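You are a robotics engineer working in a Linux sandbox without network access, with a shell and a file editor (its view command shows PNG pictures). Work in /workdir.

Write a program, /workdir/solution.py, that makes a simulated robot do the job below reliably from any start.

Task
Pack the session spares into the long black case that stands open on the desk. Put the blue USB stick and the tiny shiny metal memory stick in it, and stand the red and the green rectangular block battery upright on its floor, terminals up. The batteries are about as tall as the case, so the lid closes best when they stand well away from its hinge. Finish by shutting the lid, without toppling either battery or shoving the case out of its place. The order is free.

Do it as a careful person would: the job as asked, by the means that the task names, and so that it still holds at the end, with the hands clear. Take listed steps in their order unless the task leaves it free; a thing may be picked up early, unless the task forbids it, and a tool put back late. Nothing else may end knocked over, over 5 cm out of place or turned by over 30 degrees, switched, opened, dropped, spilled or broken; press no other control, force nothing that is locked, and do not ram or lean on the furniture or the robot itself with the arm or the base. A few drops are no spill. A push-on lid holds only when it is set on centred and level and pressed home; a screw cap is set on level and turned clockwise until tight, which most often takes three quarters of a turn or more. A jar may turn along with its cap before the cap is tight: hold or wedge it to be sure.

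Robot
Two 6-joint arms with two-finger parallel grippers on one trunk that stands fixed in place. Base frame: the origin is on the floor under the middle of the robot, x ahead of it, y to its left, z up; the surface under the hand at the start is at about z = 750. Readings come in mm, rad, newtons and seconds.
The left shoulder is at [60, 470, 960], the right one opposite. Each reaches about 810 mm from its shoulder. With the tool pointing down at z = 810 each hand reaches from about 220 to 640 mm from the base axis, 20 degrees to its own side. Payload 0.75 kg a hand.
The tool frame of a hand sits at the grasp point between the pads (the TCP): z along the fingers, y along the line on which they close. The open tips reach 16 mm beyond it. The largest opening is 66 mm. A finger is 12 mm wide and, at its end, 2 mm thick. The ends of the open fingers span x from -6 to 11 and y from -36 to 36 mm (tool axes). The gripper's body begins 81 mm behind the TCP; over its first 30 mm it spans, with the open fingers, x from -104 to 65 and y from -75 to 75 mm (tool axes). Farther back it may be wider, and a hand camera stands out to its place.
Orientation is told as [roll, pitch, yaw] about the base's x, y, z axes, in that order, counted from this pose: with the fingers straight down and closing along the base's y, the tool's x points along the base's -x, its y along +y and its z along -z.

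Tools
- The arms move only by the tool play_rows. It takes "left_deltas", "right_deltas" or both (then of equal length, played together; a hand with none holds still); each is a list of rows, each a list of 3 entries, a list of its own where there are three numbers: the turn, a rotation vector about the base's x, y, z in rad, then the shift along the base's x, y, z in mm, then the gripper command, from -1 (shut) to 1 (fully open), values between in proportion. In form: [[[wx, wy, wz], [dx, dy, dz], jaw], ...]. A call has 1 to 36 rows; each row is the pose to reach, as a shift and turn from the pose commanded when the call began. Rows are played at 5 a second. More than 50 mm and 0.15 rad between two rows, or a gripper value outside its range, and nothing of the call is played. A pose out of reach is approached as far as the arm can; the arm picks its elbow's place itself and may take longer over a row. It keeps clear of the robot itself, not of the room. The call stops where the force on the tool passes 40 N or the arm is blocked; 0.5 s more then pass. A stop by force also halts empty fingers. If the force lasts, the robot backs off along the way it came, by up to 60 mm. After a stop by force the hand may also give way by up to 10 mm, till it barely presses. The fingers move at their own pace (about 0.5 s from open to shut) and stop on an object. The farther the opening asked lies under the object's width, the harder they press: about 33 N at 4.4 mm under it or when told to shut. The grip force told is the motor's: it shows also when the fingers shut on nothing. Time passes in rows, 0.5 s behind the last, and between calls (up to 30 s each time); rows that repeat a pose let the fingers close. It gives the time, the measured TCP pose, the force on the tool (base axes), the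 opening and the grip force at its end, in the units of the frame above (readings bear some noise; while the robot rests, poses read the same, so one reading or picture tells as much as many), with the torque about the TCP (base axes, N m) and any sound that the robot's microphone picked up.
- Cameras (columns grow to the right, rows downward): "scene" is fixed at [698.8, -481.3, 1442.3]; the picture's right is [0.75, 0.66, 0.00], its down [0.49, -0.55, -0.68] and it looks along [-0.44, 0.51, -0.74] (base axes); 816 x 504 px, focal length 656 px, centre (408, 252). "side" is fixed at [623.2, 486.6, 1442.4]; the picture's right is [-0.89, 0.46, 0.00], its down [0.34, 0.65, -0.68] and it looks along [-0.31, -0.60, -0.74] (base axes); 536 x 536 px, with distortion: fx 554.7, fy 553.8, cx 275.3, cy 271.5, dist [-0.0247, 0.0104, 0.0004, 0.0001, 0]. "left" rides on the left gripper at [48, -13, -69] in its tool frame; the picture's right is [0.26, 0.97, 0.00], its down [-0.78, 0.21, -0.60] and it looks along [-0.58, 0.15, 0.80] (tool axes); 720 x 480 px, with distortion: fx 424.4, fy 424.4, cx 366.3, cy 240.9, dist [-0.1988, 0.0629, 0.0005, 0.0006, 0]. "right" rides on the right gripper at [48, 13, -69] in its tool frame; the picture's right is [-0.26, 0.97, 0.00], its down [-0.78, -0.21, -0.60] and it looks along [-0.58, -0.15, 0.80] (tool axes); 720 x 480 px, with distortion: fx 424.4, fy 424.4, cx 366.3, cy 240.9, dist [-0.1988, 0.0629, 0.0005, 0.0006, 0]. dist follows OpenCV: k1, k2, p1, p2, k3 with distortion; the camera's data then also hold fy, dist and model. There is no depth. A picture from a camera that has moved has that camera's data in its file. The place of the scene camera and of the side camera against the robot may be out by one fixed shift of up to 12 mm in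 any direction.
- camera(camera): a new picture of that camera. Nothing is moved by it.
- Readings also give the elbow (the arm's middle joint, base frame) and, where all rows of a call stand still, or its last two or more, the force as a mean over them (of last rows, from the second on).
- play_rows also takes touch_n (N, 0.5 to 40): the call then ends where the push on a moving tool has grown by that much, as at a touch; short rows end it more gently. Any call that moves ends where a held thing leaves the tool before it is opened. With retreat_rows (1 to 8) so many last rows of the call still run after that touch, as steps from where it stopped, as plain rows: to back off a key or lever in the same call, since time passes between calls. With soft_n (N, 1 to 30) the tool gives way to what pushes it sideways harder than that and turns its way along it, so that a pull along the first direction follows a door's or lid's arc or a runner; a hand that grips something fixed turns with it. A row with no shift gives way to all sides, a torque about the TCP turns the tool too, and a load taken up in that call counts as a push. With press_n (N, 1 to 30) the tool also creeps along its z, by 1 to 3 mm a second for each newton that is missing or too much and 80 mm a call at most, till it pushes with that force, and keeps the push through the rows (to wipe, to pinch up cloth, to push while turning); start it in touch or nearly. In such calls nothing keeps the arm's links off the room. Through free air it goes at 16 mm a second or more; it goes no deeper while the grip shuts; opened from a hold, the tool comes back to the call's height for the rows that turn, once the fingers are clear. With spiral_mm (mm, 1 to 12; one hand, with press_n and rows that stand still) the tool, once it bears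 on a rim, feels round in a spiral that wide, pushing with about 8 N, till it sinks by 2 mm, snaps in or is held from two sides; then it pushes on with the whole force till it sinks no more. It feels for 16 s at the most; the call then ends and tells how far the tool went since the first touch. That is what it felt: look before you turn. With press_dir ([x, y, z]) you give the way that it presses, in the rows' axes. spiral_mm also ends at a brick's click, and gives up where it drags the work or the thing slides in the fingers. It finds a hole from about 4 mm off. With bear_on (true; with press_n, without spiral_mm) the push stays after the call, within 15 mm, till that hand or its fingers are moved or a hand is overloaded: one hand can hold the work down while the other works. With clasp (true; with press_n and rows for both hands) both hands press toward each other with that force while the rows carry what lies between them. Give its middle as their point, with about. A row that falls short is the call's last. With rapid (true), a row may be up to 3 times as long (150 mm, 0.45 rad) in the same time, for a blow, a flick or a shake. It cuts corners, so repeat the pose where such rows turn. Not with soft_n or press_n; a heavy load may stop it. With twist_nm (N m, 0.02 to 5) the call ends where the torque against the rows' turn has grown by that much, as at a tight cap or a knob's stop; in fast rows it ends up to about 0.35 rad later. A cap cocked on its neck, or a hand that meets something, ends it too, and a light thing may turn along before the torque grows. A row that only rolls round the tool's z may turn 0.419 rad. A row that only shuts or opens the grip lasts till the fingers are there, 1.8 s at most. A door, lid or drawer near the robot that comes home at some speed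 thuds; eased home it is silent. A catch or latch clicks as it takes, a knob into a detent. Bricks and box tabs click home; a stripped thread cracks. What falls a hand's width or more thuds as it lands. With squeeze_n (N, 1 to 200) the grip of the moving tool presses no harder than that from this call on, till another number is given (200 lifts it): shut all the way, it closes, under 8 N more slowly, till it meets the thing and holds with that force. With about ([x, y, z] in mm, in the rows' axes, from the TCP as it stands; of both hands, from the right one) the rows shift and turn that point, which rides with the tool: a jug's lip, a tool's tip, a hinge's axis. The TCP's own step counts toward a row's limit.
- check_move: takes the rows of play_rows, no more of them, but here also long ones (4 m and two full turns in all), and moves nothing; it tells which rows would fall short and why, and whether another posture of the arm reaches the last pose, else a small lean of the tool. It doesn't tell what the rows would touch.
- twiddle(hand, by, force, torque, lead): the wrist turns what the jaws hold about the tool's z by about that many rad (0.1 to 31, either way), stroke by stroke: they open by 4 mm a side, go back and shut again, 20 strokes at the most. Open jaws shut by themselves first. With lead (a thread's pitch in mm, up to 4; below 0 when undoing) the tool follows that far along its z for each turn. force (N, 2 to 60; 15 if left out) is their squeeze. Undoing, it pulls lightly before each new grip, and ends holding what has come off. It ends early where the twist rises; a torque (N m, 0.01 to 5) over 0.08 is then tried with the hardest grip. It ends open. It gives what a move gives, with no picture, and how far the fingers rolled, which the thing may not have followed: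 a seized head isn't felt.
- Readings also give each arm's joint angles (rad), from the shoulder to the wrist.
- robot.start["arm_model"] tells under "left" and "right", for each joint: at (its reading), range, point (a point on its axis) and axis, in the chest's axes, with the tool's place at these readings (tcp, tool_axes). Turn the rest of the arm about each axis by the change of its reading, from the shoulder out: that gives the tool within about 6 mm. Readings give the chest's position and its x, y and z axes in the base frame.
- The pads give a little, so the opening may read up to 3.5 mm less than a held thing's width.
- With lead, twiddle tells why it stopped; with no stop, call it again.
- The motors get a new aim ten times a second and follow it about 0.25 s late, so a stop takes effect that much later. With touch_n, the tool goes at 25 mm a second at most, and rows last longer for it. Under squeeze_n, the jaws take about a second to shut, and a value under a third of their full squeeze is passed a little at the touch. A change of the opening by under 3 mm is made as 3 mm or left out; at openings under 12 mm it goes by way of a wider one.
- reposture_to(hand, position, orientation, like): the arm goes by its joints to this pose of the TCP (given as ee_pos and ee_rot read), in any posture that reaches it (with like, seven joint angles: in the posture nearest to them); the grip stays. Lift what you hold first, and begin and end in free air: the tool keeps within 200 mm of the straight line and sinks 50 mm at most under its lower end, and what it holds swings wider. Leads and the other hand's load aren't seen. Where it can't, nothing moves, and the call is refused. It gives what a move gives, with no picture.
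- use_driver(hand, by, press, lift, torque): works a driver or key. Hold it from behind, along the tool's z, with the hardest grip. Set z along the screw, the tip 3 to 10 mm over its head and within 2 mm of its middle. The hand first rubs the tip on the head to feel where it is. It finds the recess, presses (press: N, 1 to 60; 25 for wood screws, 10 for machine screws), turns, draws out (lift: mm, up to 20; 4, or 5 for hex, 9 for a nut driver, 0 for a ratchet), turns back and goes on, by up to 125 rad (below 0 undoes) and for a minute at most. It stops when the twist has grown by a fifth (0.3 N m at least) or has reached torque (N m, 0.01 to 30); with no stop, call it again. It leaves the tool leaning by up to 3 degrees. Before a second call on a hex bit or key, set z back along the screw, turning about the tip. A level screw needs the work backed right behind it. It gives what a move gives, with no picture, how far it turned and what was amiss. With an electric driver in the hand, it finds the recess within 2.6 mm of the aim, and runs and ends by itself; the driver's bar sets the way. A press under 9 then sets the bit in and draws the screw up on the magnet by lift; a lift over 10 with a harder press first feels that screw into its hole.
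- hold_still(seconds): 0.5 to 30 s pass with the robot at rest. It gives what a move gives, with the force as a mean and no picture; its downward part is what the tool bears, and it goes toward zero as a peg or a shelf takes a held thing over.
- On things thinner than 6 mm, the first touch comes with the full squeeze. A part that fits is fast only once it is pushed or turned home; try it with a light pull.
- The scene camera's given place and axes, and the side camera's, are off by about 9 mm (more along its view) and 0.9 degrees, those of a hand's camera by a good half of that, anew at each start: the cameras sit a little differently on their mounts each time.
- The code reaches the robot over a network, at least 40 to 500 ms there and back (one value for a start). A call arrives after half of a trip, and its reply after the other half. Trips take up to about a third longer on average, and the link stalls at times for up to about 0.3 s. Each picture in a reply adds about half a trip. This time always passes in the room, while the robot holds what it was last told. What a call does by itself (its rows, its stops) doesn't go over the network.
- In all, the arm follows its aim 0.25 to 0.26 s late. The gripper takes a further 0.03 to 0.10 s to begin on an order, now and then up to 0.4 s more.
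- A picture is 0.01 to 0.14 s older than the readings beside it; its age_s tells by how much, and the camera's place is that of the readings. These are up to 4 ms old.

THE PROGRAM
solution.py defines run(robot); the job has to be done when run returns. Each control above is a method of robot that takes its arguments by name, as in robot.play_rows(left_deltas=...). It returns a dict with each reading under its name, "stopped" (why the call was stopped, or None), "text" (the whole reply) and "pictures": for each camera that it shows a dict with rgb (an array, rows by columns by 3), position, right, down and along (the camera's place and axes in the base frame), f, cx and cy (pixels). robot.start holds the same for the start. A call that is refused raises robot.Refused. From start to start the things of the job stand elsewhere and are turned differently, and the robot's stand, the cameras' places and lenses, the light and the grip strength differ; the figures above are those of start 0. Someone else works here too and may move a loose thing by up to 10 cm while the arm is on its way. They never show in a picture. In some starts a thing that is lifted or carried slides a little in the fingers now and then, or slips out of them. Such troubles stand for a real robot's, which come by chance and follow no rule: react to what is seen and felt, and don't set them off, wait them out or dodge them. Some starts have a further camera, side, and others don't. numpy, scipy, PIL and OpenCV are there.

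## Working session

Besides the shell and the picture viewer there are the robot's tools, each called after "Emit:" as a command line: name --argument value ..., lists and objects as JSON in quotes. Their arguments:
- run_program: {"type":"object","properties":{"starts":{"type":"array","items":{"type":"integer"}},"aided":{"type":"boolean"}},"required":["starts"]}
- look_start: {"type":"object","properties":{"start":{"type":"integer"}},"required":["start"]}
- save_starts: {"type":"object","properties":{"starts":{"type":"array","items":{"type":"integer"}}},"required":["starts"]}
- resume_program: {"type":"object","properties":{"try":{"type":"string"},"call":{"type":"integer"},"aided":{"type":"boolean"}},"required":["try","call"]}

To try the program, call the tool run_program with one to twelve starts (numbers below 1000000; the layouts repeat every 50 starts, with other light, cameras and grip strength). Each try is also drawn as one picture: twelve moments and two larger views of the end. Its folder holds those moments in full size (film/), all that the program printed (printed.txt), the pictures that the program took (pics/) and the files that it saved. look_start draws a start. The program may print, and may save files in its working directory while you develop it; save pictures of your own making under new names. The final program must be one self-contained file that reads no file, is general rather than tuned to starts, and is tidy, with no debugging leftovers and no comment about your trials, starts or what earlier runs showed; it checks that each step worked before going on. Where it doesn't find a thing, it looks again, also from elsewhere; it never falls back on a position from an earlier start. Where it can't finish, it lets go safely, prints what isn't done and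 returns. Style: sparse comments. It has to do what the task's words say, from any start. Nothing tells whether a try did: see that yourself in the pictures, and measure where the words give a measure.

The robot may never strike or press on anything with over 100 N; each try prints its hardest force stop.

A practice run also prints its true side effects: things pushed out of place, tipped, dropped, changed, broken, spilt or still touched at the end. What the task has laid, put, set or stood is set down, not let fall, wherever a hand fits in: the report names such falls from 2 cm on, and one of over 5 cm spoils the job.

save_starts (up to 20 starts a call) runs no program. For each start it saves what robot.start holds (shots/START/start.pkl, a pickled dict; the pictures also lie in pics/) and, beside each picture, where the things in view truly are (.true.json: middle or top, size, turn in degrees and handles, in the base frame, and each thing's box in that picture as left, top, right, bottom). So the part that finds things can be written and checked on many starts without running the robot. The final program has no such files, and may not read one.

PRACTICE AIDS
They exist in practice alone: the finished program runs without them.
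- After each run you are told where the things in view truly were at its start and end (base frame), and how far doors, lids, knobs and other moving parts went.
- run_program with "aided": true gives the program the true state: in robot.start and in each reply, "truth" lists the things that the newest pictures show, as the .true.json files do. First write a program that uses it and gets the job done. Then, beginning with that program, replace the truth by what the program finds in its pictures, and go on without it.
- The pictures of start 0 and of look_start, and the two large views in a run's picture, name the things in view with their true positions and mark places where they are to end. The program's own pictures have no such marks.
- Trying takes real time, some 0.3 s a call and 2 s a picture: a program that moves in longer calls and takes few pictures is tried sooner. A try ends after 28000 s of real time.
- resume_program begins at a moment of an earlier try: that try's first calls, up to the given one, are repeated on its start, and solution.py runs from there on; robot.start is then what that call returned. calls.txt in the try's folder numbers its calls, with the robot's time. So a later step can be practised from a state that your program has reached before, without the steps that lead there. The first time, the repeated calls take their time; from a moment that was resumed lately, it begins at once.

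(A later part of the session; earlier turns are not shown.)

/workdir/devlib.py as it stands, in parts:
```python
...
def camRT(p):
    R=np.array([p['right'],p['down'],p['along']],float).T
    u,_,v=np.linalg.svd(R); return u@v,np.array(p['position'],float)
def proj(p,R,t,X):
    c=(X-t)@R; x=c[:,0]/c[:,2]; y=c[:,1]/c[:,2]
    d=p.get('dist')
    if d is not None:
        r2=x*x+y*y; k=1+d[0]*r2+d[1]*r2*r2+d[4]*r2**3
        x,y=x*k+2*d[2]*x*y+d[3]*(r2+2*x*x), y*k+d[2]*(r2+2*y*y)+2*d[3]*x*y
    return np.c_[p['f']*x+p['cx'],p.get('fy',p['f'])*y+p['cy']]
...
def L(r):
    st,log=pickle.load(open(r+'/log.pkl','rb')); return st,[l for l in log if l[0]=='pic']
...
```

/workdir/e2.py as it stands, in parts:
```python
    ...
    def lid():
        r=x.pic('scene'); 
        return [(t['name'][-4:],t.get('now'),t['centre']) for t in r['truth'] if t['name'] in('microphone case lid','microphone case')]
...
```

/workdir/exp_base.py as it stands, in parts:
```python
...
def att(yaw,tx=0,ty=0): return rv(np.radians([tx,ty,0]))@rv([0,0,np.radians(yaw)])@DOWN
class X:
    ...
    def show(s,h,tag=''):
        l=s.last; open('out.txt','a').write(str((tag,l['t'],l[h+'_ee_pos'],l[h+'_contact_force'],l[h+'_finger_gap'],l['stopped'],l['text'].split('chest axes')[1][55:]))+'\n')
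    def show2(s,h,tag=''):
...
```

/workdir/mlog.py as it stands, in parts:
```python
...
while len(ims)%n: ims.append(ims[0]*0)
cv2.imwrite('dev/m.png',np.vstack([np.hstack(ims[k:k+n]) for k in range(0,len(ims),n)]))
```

Emit:
run_program --starts '[4]' --aided true

```text
start 4: the program ran to its end; ended at 34 s after 28 calls; force stops 0; side effects: mic case was pushed out of place; picture: runs/005_start4/film.png
truly, at the start (base frame, mm): usb stick middle [404.0, -160.0, 754.0], turned 173.0 degrees; microphone case inside top [380.0, 0.0, 755.0], turned -90.0 degrees; memory stick middle [458.0, -223.0, 752.0], turned -5.0 degrees; block battery middle [386.0, 167.0, 774.0], turned -138.0 degrees; block battery middle [472.0, 136.0, 774.0], turned 62.0 degrees; microphone case lid middle [455.0, 0.0, 848.0], turned to 115.0 degrees (shut 0.0, open 115.0); microphone case middle [380.0, 0.0, 776.0], turned -90.0 degrees; percussion shaker middle [615.0, 185.0, 805.0], turned -90.0 degrees; touch stylus middle [590.0, 50.0, 754.0], turned -85.0 degrees; cassette middle [605.0, 290.0, 755.0], turned -96.0 degrees
truly, at the end (base frame, mm): usb stick middle [404.0, -160.0, 754.0], turned 173.0 degrees; microphone case inside top [320.0, 42.0, 755.0], turned -114.0 degrees; memory stick middle [458.0, -223.0, 752.0], turned -5.0 degrees; block battery middle [386.0, 167.0, 774.0], turned -138.0 degrees; block battery middle [472.0, 136.0, 774.0], turned 62.0 degrees; microphone case lid middle [380.0, 15.0, 852.0], turned to 104.3 degrees (shut 0.0, open 115.0); microphone case middle [320.0, 42.0, 776.0], turned -114.0 degrees; touch stylus middle [590.0, 50.0, 754.0], turned -85.0 degrees; red patch lead middle [688.0, -87.0,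 769.0]; yellow patch lead middle [680.0, -164.0, 769.0]; percussion shaker middle [615.0, 185.0, 805.0], turned -90.0 degrees; screen cleaning pad middle [685.0, 70.0, 764.0], turned -98.0 degrees; cassette middle [605.0, 290.0, 755.0], turned -96.0 degrees; cassette middle [620.0, 420.0, 755.0], turned -86.0 degrees; green patch lead middle [699.0, -266.0, 771.0]; dusting brush middle [770.0, 61.0, 756.0], turned -87.0 degrees
truly, parts that move: microphone case lid turns from 0 (shut) to 115 (open) degrees: 115 at the start, 104.3 to 115 on the way, 104.3 at the end
```

```bash
cd /workdir; cat runs/005_start4/out.txt
```

```text
([(' lid', 115.0, [455.0, 0.0, 848.0]), ('case', None, [380.0, 0.0, 776.0])], 5.2, [454.2, -62.0, 966.7], [-0.3, 0.5, 0.6], 0.0, None, '')
((100, [(' lid', 115.0, [455.0, -3.0, 848.0]), ('case', None, [379.0, -2.0, 776.0])]), 10.7, [483.8, -47.3, 913.4], [-1.7, -1.3, 11.9], 0.0, None, '.0001, 1.0]]')
((90, [(' lid', 115.0, [436.0, -6.0, 817.0]), ('case', None, [342.0, 35.0, 800.0])]), 13.4, [466.5, -55.9, 860.4], [-13.1, -14.9, -4.3], 0.0, None, '')
((80, [(' lid', 104.4, [380.0, 15.0, 852.0]), ('case', None, [320.0, 42.0, 776.0])]), 16.3, [460.6, -50.9, 877.0], [7.6, 7.2, -5.1], 0.0, None, '')
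((70, [(' lid', 104.4, [380.0, 15.0, 852.0]), ('case', None, [320.0, 42.0, 776.0])]), 18.6, [450.7, -49.4, 892.3], [24.5, 26.1, 1.8], 0.0, None, '')
((60, [(' lid', 104.4, [380.0, 15.0, 852.0]), ('case', None, [320.0, 42.0, 776.0])]), 20.5, [440.1, -49.6, 890.8], [24.1, 24.8, 0.8], 0.0, None, '')
((50, [(' lid', 104.4, [380.0, 15.0, 852.0]), ('case', None, [320.0, 42.0, 776.0])]), 22.4, [430.1, -49.9, 891.1], [21.9, 23.7, 1.1], 0.0, None, '')
((40, [(' lid', 104.4, [380.0, 15.0, 852.0]), ('case', None, [320.0, 42.0, 776.0])]), 24.3, [419.5, -49.6, 890.9], [20.1, 23.6, 0.3], 0.0, None, '')
((30, [(' lid', 104.4, [380.0, 15.0, 852.0]), ('case', None, [320.0, 42.0, 776.0])]), 26.2, [410.3, -50.5, 889.8], [18.8, 23.2, -0.1], 0.0, None, '')
((20, [(' lid', 104.4, [380.0, 15.0, 852.0]), ('case', None, [320.0, 42.0, 776.0])]), 28.1, [400.2, -50.4, 890.8], [18.7, 21.7, 0.1], 0.0, None, '')
((10, [(' lid', 104.4, [380.0, 15.0, 852.0]), ('case', None, [320.0, 42.0, 776.0])]), 30.0, [390.3, -49.5, 890.7], [17.8, 21.3, -0.3], 0.0, None, '')
((0, [(' lid', 104.3, [380.0, 15.0, 852.0]), ('case', None, [320.0, 42.0, 776.0])]), 31.9, [379.8, -50.1, 890.4], [17.9, 20.4, -0.5], 0.0, None, '')
([(' lid', 104.3, [380.0, 15.0, 852.0]), ('case', None, [320.0, 42.0, 776.0])], 33.4, [398.1, -47.5, 976.5], [-17.9, -21.8, -7.7], 0.0, None, '')
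```

View /workdir/runs/005_start4/film.png

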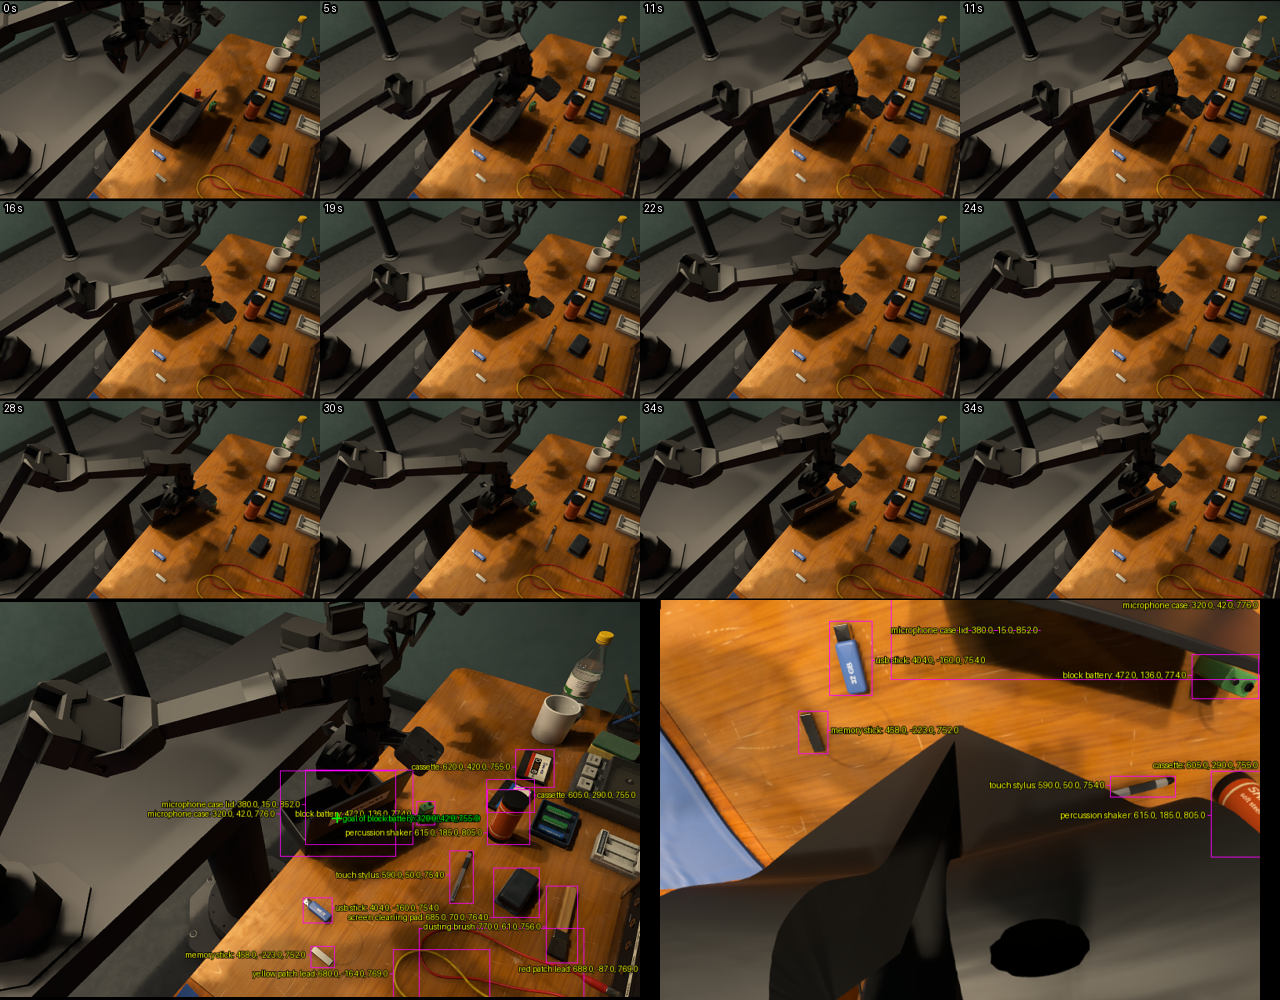

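```bash
cd /workdir; cat > fing.py <<'E'
from devlib import *
from scipy.ndimage import map_coordinates
MOUNT={('0','left'):([0.42,0.14,0.04],[-3.69,-1.98,-2.72]),('0','right'):([-0.07,0.12,-0.03],[-7.99,2.02,-0.82]),('3','left'):([0.08,0.16,-0.01],[-2.86,3.43,2.8]),('3','right'):([-0.03,-0.29,-0.04],[-2.39,-1.26,-3.65]),('5','left'):([-0.15,0.02,0.1],[2.33,-2.49,0.68]),('5','right'):([0.04,-0.09,-0.05],[-4.61,-0.24,4.71])}
D=[]
for r in '035':
    st,P=L('runs/004_start'+r)
    for h in('left','right'):
        Q=[p for p in P if p[1]==h]; Cs=[];Ct=[]
        for p in Q:
            Rt=Rot.from_euler('xyz',p[4][h+'_ee_rot']).as_matrix()@np.diag([-1,1,-1]); R,t=camRT(p[2])
            Cs.append(Rt.T@R); Ct.append(Rt.T@(t-p[4][h+'_ee_pos']))
        C=Rot.from_matrix(Cs).mean().as_matrix(); c=np.median(Ct,0); print(r,h,c,np.std(Ct,0),C[:,2])
        op=[p[2]['rgb'][...,0] for p in Q if p[4][h+'_finger_gap']>65]
        D.append((r,h,C,c,65.9,np.percentile(op,80,axis=0),Q[0][2]))
        for p in Q:
            if 10<p[4][h+'_finger_gap']<60: D.append((r,h,C,c,p[4][h+'_finger_gap'],p[2]['rgb'][...,0].astype(float),p[2]))
def edges(g,gap,side,Lm=28):
    xa,xb,ka,kb,t0,kt,y0,ky=g; y=gap/2+y0; s=np.linspace(.08,1,14)[:,None]
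    A=np.array([xa,side*(y+t0),16]);Bp=np.array([xb,side*y,16]); Ai=np.array([xa,side*y,16])
    return [Ai+(Bp-Ai)*np.linspace(.2,.8,5)[:,None],Bp+s*Lm*np.array([-kb,side*ky,-1]),A+s*Lm*np.array([ka,side*kt,-1])]
keys=list(MOUNT)
x=np.r_[7,-2,.4,.4,1,.3,0,0,np.concatenate([np.r_[np.radians(MOUNT[k][0]),MOUNT[k][1]] for k in keys])]; x0=x.copy()
def pts(x,d):
    m=x[8+6*keys.index(d[:2]):][:6]; R=Rot.from_rotvec(m[:3]).as_matrix()@d[2]; t=d[3]+m[3:]
    return [proj(d[6],R,t,e) for side in(-1,1) for e in edges(x[:8],d[4],side)]
for rad in(16,12,8,5,3):
    obs=[]
    for d in D:
        im=cv2.GaussianBlur(d[5].astype(np.float32),(0,0),.7); o=[]
        U=pts(x,d)
        for k,u in enumerate(U):
            t=u[-1]-u[0]; n=np.array([-t[1],t[0]])/np.linalg.norm(t)
            cen=np.vstack(U[k//3*3:k//3*3+3]).mean(0)
            if n@(u.mean(0)-cen)<0:n=-n
            s=np.arange(-rad,rad+.1,.25); q=u[:,None]+s[:,None]*n
            v=map_coordinates(im,[q[...,1],q[...,0]],order=3,mode='nearest'); gr=v[:,4:]-v[:,:-4]
            j=gr.argmax(1); o.append((n,u@n+s[j+2],gr.max(1)>15))
        obs.append(o)
    def res(x): return np.concatenate([((u@n-m)*ok) for d,o in zip(D,obs) for u,(n,m,ok) in zip(pts(x,d),o)]+[(x[8:]-x0[8:])/np.tile([.005]*3+[1,1,2],6)])
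    r=least_squares(res,x,loss='cauchy',f_scale=max(.5,rad/5),x_scale='jac'); x=r.x
    print(rad,x[:8],np.median(np.abs(r.fun[r.fun!=0])))
d=(x-x0)[8:].reshape(6,6); d[:,:3]=np.degrees(d[:,:3]); print(d)
ims=[]
for d in D[:4]+D[12:16]:
    im=cv2.cvtColor((255*(d[5]/255)**.6).astype(np.uint8),cv2.COLOR_GRAY2BGR)
    for u in pts(x,d):
        for q in u: cv2.circle(im,tuple(np.round(q).astype(int)),1,(0,0,255),-1)
    ims.append(im[40:380,60:660])
cv2.imwrite('dev/m.png',np.vstack([np.hstack(ims[k:k+2]) for k in(0,4)]))
E
python3 fing.py
```

```text
0 left [ 48.15 -12.06 -69.58] [0.37 0.54 0.42] [-0.58  0.15  0.8 ]
0 right [ 48.55  12.78 -69.07] [0.58 0.38 0.2 ] [-0.58 -0.15  0.8 ]
3 left [ 48.19 -12.18 -69.59] [0.35 0.53 0.41] [-0.58  0.15  0.8 ]
3 right [ 48.48  12.67 -69.07] [0.52 0.34 0.52] [-0.58 -0.15  0.8 ]
5 left [ 48.46 -12.22 -69.64] [0.39 0.59 0.15] [-0.58  0.15  0.8 ]
5 right [ 48.47  12.58 -69.02] [0.59 0.44 0.27] [-0.58 -0.15  0.8 ]
16 [ 9.22 -0.62  0.22  0.37  0.91  0.56  0.02  0.1 ] 0.4026635385568653
12 [ 8.96 -0.89  0.2   0.36  2.39  0.4  -0.04  0.1 ] 0.15729414349225124
8 [ 8.96 -0.87  0.2   0.36  2.08  0.43 -0.05  0.1 ] 0.12493871717771299
5 [ 8.96 -0.88  0.2   0.36  2.04  0.43 -0.04  0.1 ] 0.08661217147822242
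3 [ 8.97 -0.87  0.2   0.36  2.03  0.43 -0.04  0.1 ] 0.05288377398075639
[[ 0.05  0.11 -0.37  0.01 -0.65  0.29]
 [-0.04 -0.07 -0.3  -0.23 -0.74  1.72]
 [-0.06 -0.   -0.21  0.31 -1.06 -1.27]
 [-0.03 -0.09 -0.28  0.27 -0.42 -1.62]
 [-0.02  0.05 -0.24 -0.19 -0.67  1.59]
 [-0.05  0.01  0.01 -0.1  -0.34  3.44]]
```

View /workdir/dev/m.png

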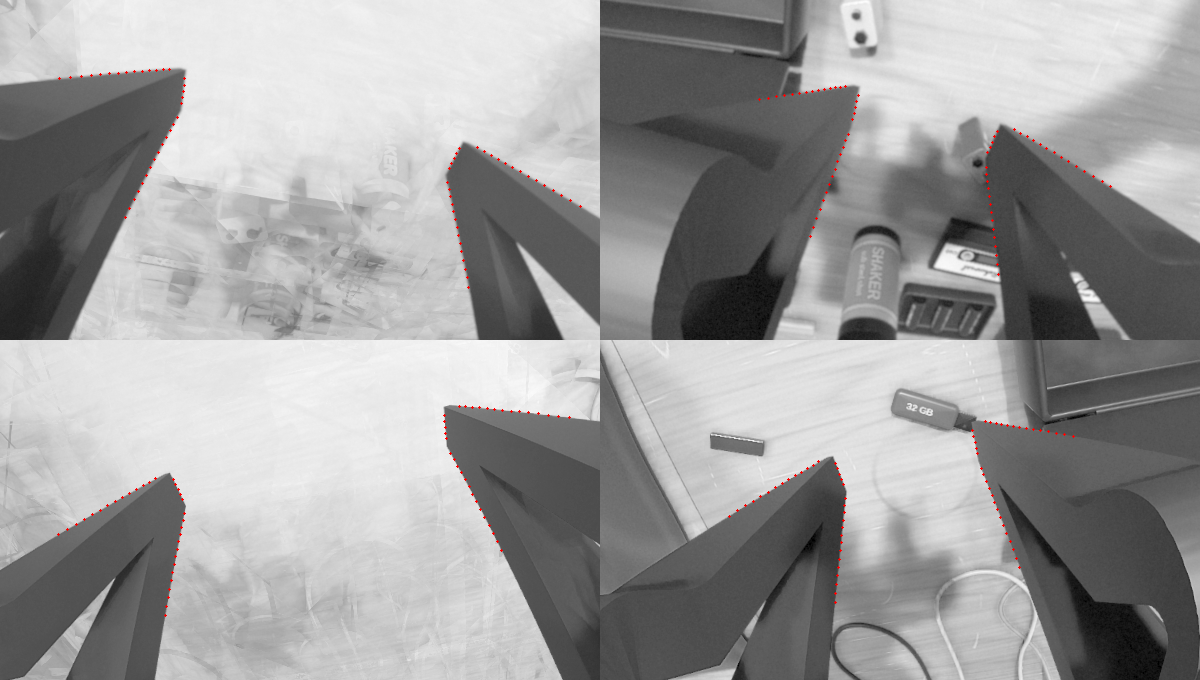

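```bash
cd /workdir; mkdir -p src; cat > src/a_geom.py <<'E'
"""Pack two sticks and two block batteries into the open case and shut its lid."""
import cv2
import numpy as np
from scipy.spatial.transform import Rotation

DESK = 750.0
UP = np.array([0.0, 0.0, 1.0])
DOWNWARD = np.diag([-1.0, 1.0, -1.0])
CUBE = np.array([[a, b, c] for a in (-1, 1) for b in (-1, 1) for c in (-1, 1)], float)
HANDS = ("left", "right")


def turn(vector):
    return Rotation.from_rotvec(vector).as_matrix()


def turn_of(matrix):
    return Rotation.from_matrix(matrix).as_rotvec()


def yawed(angle):
    return turn(np.multiply.outer(angle, UP))


def unit(v):
    return v / (np.linalg.norm(v, axis=-1, keepdims=True) + 1e-12)


def dot(a, b):
    return (a * b).sum(-1)


def apply(matrix, v):
    return (matrix @ v[..., None])[..., 0]


def skew(v):
    return np.cross(np.eye(3), v[..., None, :])


def proper(matrix):
    u, _, vt = np.linalg.svd(matrix)
    return u @ vt


def blur(image, sigma):
    return cv2.GaussianBlur(image, (0, 0), sigma)


def disk(radius):
    return cv2.getStructuringElement(cv2.MORPH_ELLIPSE, (2 * radius + 1, 2 * radius + 1))


def ramp(value, low, high):
    return np.clip((value - low) / (high - low), 0, 1)


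class Arm:
    """Kinematics of one arm, with the errors between its readings and its true pose."""

    JOINTS = [0, 1, 3, 4, 5, 6]
    SAGGING = [1, 2, 3, 4]

    def __init__(self, name, start):
        model = start["arm_model"][name]
        chest = np.array(start["chest position"])
        self.name = name
        self.side = 1 if name == "left" else -1
        self.at = np.array(model["at"])[self.JOINTS]
        self.range = np.array(model["range"])[self.JOINTS]
        self.axes = unit(np.array(model["axis"])[self.JOINTS])
        self.points = np.array(model["point"])[self.JOINTS] + chest
        self.tcp = np.array(model["tcp"]) + chest
        self.attitude = proper(np.array(model["tool_axes"]).T)
        self.shoulder, elbow, wrist = self.points[[1, 2, 4]]
        self.lengths = np.linalg.norm([elbow - self.shoulder, wrist - elbow, self.tcp - wrist], axis=1)
        self.signs = np.sign([self.axes[0, 2], 1, 1, self.axes[3] @ (wrist - elbow), 1,
                              self.axes[5] @ self.attitude[:, 2]])
        self.zero = np.zeros(6)
        self.zero = self.at - self.solve(self.attitude, self.tcp)
        # joint offsets, sag under gravity, turn and shift of the camera on its mount
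        self.errors = np.zeros(16)

    def chain(self, q):
        """Tool pose, joint axes and points on them, for joint angles q."""
        R = np.broadcast_to(np.eye(3), q.shape[:-1] + (3, 3))
        t = np.zeros(q.shape[:-1] + (3,))
        axes, points = [], []
        for k, (axis, point) in enumerate(zip(self.axes, self.points)):
            axes.append(R @ axis)
            points.append(R @ point + t)
            R = R @ turn(np.multiply.outer(q[..., k] - self.at[k], axis))
            t = points[-1] - R @ point
        return R @ self.attitude, R @ self.tcp + t, np.stack(axes, -2), np.stack(points, -2)

    def solve(self, R, p):
        """Elbow-up joint angles for a tool pose; NaN where it is out of reach."""
        upper, fore, hand = self.lengths
        z = R[..., 2]
        wrist = p - hand * z - self.shoulder
        azimuth = np.arctan2(wrist[..., 1], wrist[..., 0])
        span = np.linalg.norm(wrist, axis=-1)
        with np.errstate(invalid="ignore"):
            lean = np.arccos(wrist[..., 2] / span) - np.arccos((upper ** 2 + span ** 2 - fore ** 2) / (2 * upper * span))
            bend = np.arccos((span ** 2 - upper ** 2 - fore ** 2) / (2 * upper * fore))
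        c, s, slope = np.cos(azimuth), np.sin(azimuth), lean + bend
        forearm = np.stack([c * np.sin(slope), s * np.sin(slope), np.cos(slope)], -1)
        level = np.stack([-s, c, 0 * c], -1)
        hinge = unit(np.cross(forearm, z))
        roll = np.arctan2(dot(np.cross(level, hinge), forearm), dot(level, hinge))
        pitch = np.arccos(np.clip(dot(forearm, z), -1, 1))
        spin = np.arctan2(dot(np.cross(hinge, R[..., 1]), z), dot(hinge, R[..., 1]))
        return np.stack([azimuth, lean, bend, roll, pitch, spin], -1) * self.signs + self.zero

    def moments(self, q):
        R, p, axes, points = self.chain(q)
        weight = p - R @ [25.0, 0.0, 110.0]
        return dot(np.cross(weight[..., None, :] - points, -UP), axes) / 300

    def offsets(self, q):
        sag = np.zeros(6)
        sag[self.SAGGING] = self.errors[6:10]
        return self.errors[:6] + sag * self.moments(q)

    def true_pose(self, R, p, q):
        """Where something on the hand truly is that is read at (R, p) with joint angles q."""
        read_R, read_p = self.chain(q)[:2]
        true_R, true_p = self.chain(q + self.offsets(q))[:2]
        change = true_R @ read_R.T
        return change @ R, change @ (p - read_p) + true_p
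E
cat > lag.py <<'E'
import sys; sys.path.insert(0,'src')
from a_geom import *
import pickle
np.set_printoptions(precision=1,suppress=True,linewidth=200)
from exp_base import att
P=[(0,180,960,0,0,0,1),(0,180,960,0,0,0,0),(0,180,960,0,0,0,-1),(0,180,960,0,0,0,-.5),(0,180,960,0,0,0,.5),(40,260,900,0,0,0,1),(40,260,850,0,0,0,1),(40,260,825,40,0,0,1),(40,260,850,-40,0,0,1),
           (40,260,900,-90,0,0,1),(40,260,900,-135,0,0,1),(60,240,950,-180,0,0,1),(60,160,960,-180,0,0,1),(60,160,960,-90,0,0,1),(0,60,960,-90,20,0,1),(0,60,960,-45,0,0,1),(-40,60,960,0,0,0,1),(40,120,960,0,0,-20,1),(40,220,900,0,-20,0,1),(40,220,900,0,0,15,1),(100,250,900,30,0,0,1),(-40,260,900,0,0,0,1),(0,180,960,0,0,0,1)]
for run,cx,h in(('5',380,'right'),('5',380,'left')):
    st,log=pickle.load(open(f'runs/004_start{run}/log.pkl','rb')); sg=1 if h=='left' else -1
    mv=[l[1] for l in log if l[0]=='move']; arm=Arm(h,st); print(arm.lengths,arm.zero*1000)
    last=st if h=='right' else mv[23]; mv=mv[:23] if h=='right' else mv[24:47]
    pose=lambda r:(Rotation.from_euler('xyz',r[h+'_ee_rot']).as_matrix()@DOWNWARD,np.array(r[h+'_ee_pos']))
    cR,cp=pose(st); qp=arm.solve(cR,cp)
    for (dx,dy,z,yaw,tx,ty,j),r in zip(P,mv):
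        R0,p0=pose(last); cp=cp+np.array([cx+dx,sg*dy,z])-p0; cR=att(sg*yaw,sg*tx,ty)@R0.T@cR
        qc=arm.solve(cR,cp); qm=np.array(r[h+'_joint angles'])[arm.JOINTS]
        print('dq',((qc-qp)*1000).round().astype(int),'lag',((qc-qm)*1000).round().astype(int),'cmd-meas',cp-pose(r)[1]); qp=qc; last=r
E
python3 lag.py
```

```text
[305.8 300.  199.7] [  -0.1 -195.8  195.8    0.6    0.6   -1.1]
dq [ -10   -1  136   -2 -146   -8] lag [-6 -2  6 -1 -6 -3] cmd-meas [ 0.9 -2.4 -1.1]
dq [-5 -3  8 -1 -7 -3] lag [-6 -5  7  1 -3 -4] cmd-meas [ 0.9 -2.3  0.4]
dq [-1 -2 -2  2  3 -1] lag [-2 -7  0  1  0 -1] cmd-meas [ 0.7 -0.8  3.1]
dq [ 2 -2 -6  2  4  2] lag [ 0 -8 -8  2  5  0] cmd-meas [0.8 1.  5.9]
dq [ 2 -1 -9  2  5  2] lag [  0  -8 -14   4   9   2] cmd-meas [1.  2.2 7.7]
dq [-206   14  184    2 -202 -208] lag [ 2  5 -6 -3 -7  5] cmd-meas [2.5 1.3 0.3]
dq [   1   96   65  -11 -156    6] lag [  1  31 -18  -9   7  10] cmd-meas [ 2.5 -0.1 -8.2]
dq [ -8  78   3  13 -51 685] lag [ -9  21 -17  12  -1  -9] cmd-meas [ 3.7  0.5 -4.7]
dq [    4   -56   -19   -10    66 -1383] lag [  4 -15 -14 -18  -3  11] cmd-meas [6.8 2.6 9.6]
dq [  -6 -115  -60   17  133 -896] lag [  8 -34  15 -20 -37  14] cmd-meas [ 3.7  1.7 10.2]
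dq [  -4  -23   33   14  -32 -798] lag [  5 -35  30  -8 -47   2] cmd-meas [1.5 1.4 6.7]
dq [  16   35 -217    5  192 -767] lag [  0 -14  32   6 -50  -6] cmd-meas [ 0.9  1.6 -2.8]
dq [ 155  164 -261  -35  104  165] lag [  2 -21  40  -1 -54   5] cmd-meas [ 0.5  1.3 -1.5]
dq [  14   26  -48  -35   60 1596] lag [ 11  -8  19 -20 -28  15] cmd-meas [-0.3  1.4 -1.6]
dq [ 291  490 -848 -208  629  193] lag [  7 -30  76 -15 -53  12] cmd-meas [ 1.3  1.2 -4.4]
dq [ -75 -360  636  222 -544  806] lag [  3 -40  15 -12 -14   8] cmd-meas [ 0.3 -0.5 16.4]
dq [  69 -134  158  -15  -47  857] lag [  2 -24  -6   1   5   1] cmd-meas [-1.4  1.2 14. ]
dq [-107 -147  286 -253 -362  -24] lag [  0 -24   2  -7  -2  10] cmd-meas [ 0.6 -0.9 12.3]
dq [-414  -94  361  681 -179 -697] lag [ -1  -3  -3   0   4 -10] cmd-meas [ 0.7 -0.3  2.6]
dq [  81  258 -401 -254  516  232] lag [  3  18 -19  -6   6   1] cmd-meas [ 2.5  1.6 -3.6]
dq [ -60   -9   14 -139 -219  504] lag [-5  8 -8  0  6  2] cmd-meas [ 1.5 -1.3 -1.5]
dq [ 155 -383  582    0 -201 -361] lag [-2 -7  3 -1 -7 -5] cmd-meas [ 0.9 -0.3  1.3]
dq [  95  160 -455    2  278   85] lag [  5  14 -10   1   1   1] cmd-meas [ 0.4  3.6 -2.8]
[305.8 300.  199.7] [   0.  -195.7  195.7    0.6    0.5   -0.9]
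dq [-153   87  151    2 -251 -151] lag [-2 11  8 -2 -7  1] cmd-meas [ 0.1  1.2 -6.9]
dq [ 2 12  6 -7 -5  4] lag [ 2 15  0 -4 -3  5] cmd-meas [ 0.6 -0.4 -6.7]
dq [ 2  5 -8 -1  4  4] lag [ 2 15 -9 -3  1  7] cmd-meas [ 1.3 -1.8 -3.7]
dq [ 1 -1 -8  0  4  3] lag [  3  13 -16  -3   6   3] cmd-meas [ 1.6 -2.7 -0.8]
dq [ 1 -2 -8  0  6 -4] lag [  2  11 -15  -3   7   2] cmd-meas [ 1.6 -2.7 -0.3]
dq [-207   16  187    0 -206 -207] lag [ 1 13  6 -6 -7  1] cmd-meas [-0.7  1.4 -7.1]
dq [  -4   88   76   -4 -152   -3] lag [  5  22 -12 -10   3   7] cmd-meas [ 0.5 -0.9 -6. ]
dq [ -1  55   4  10 -54 692] lag [ -1  21 -11   6   0  -6] cmd-meas [ 0.9 -1.4 -5.7]
dq [    5   -53   -13   -10    55 -1384] lag [  9 -21 -14 -17  -6  19] cmd-meas [ 7.  -4.7 11.8]
dq [ -12 -112  -77   28  145 -896] lag [  9 -30   3 -18 -27  13] cmd-meas [ 5.2 -3.1 12.3]
dq [  -5  -16   22    9  -20 -800] lag [  4 -38  27  -8 -49   4] cmd-meas [ 2.8 -1.2  8.4]
dq [  13   28 -205    6  178 -767] lag [  1 -17  30   6 -48 -10] cmd-meas [ 1.  -1.7 -1.2]
dq [ 158  164 -260  -37  107  162] lag [  4 -17  35  -3 -51   1] cmd-meas [ 0.9 -2.3 -1.4]
dq [  15   32  -52  -34   61 1595] lag [ 10  -3   6 -18 -18  15] cmd-meas [ 1.3 -1.9 -0.1]
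dq [ 288  534 -941 -216  676  183] lag [ 10  16 -31 -21   2   2] cmd-meas [-0.  -3.2  0.1]
dq [ -68 -409  724  228 -584  828] lag [  3 -31  -1  -9  -2   9] cmd-meas [ 0.9  0.1 16.3]
dq [  61 -129  165   -6  -53  850] lag [ -1 -24  -7   3   4   0] cmd-meas [-0.2 -0.6 13.9]
dq [-108 -150  290 -257 -365  -28] lag [ -2 -32  16  -4 -10   5] cmd-meas [-0.3  2.9 11.6]
dq [-417  -99  372  685 -182 -704] lag [  1 -12  11   0  -2  -5] cmd-meas [-2.6  0.6  2.4]
dq [  90  253 -395 -262  514  252] lag [  2  17 -25  -5  13  -2] cmd-meas [ 3.1 -1.9 -1.4]
dq [ -64   -1   -8 -138 -207  492] lag [ -5  15 -26   1   1  -2] cmd-meas [ 6.9 -1.1  0. ]
dq [ 148 -377  576    8 -216 -371] lag [11 -8 -7 -3  0  8] cmd-meas [ 0.5 -4.7  4.9]
dq [ 114  159 -461   -9  295  110] lag [ 3  8 -7 -4  1  1] cmd-meas [ 0.5 -2.1 -1.8]
```

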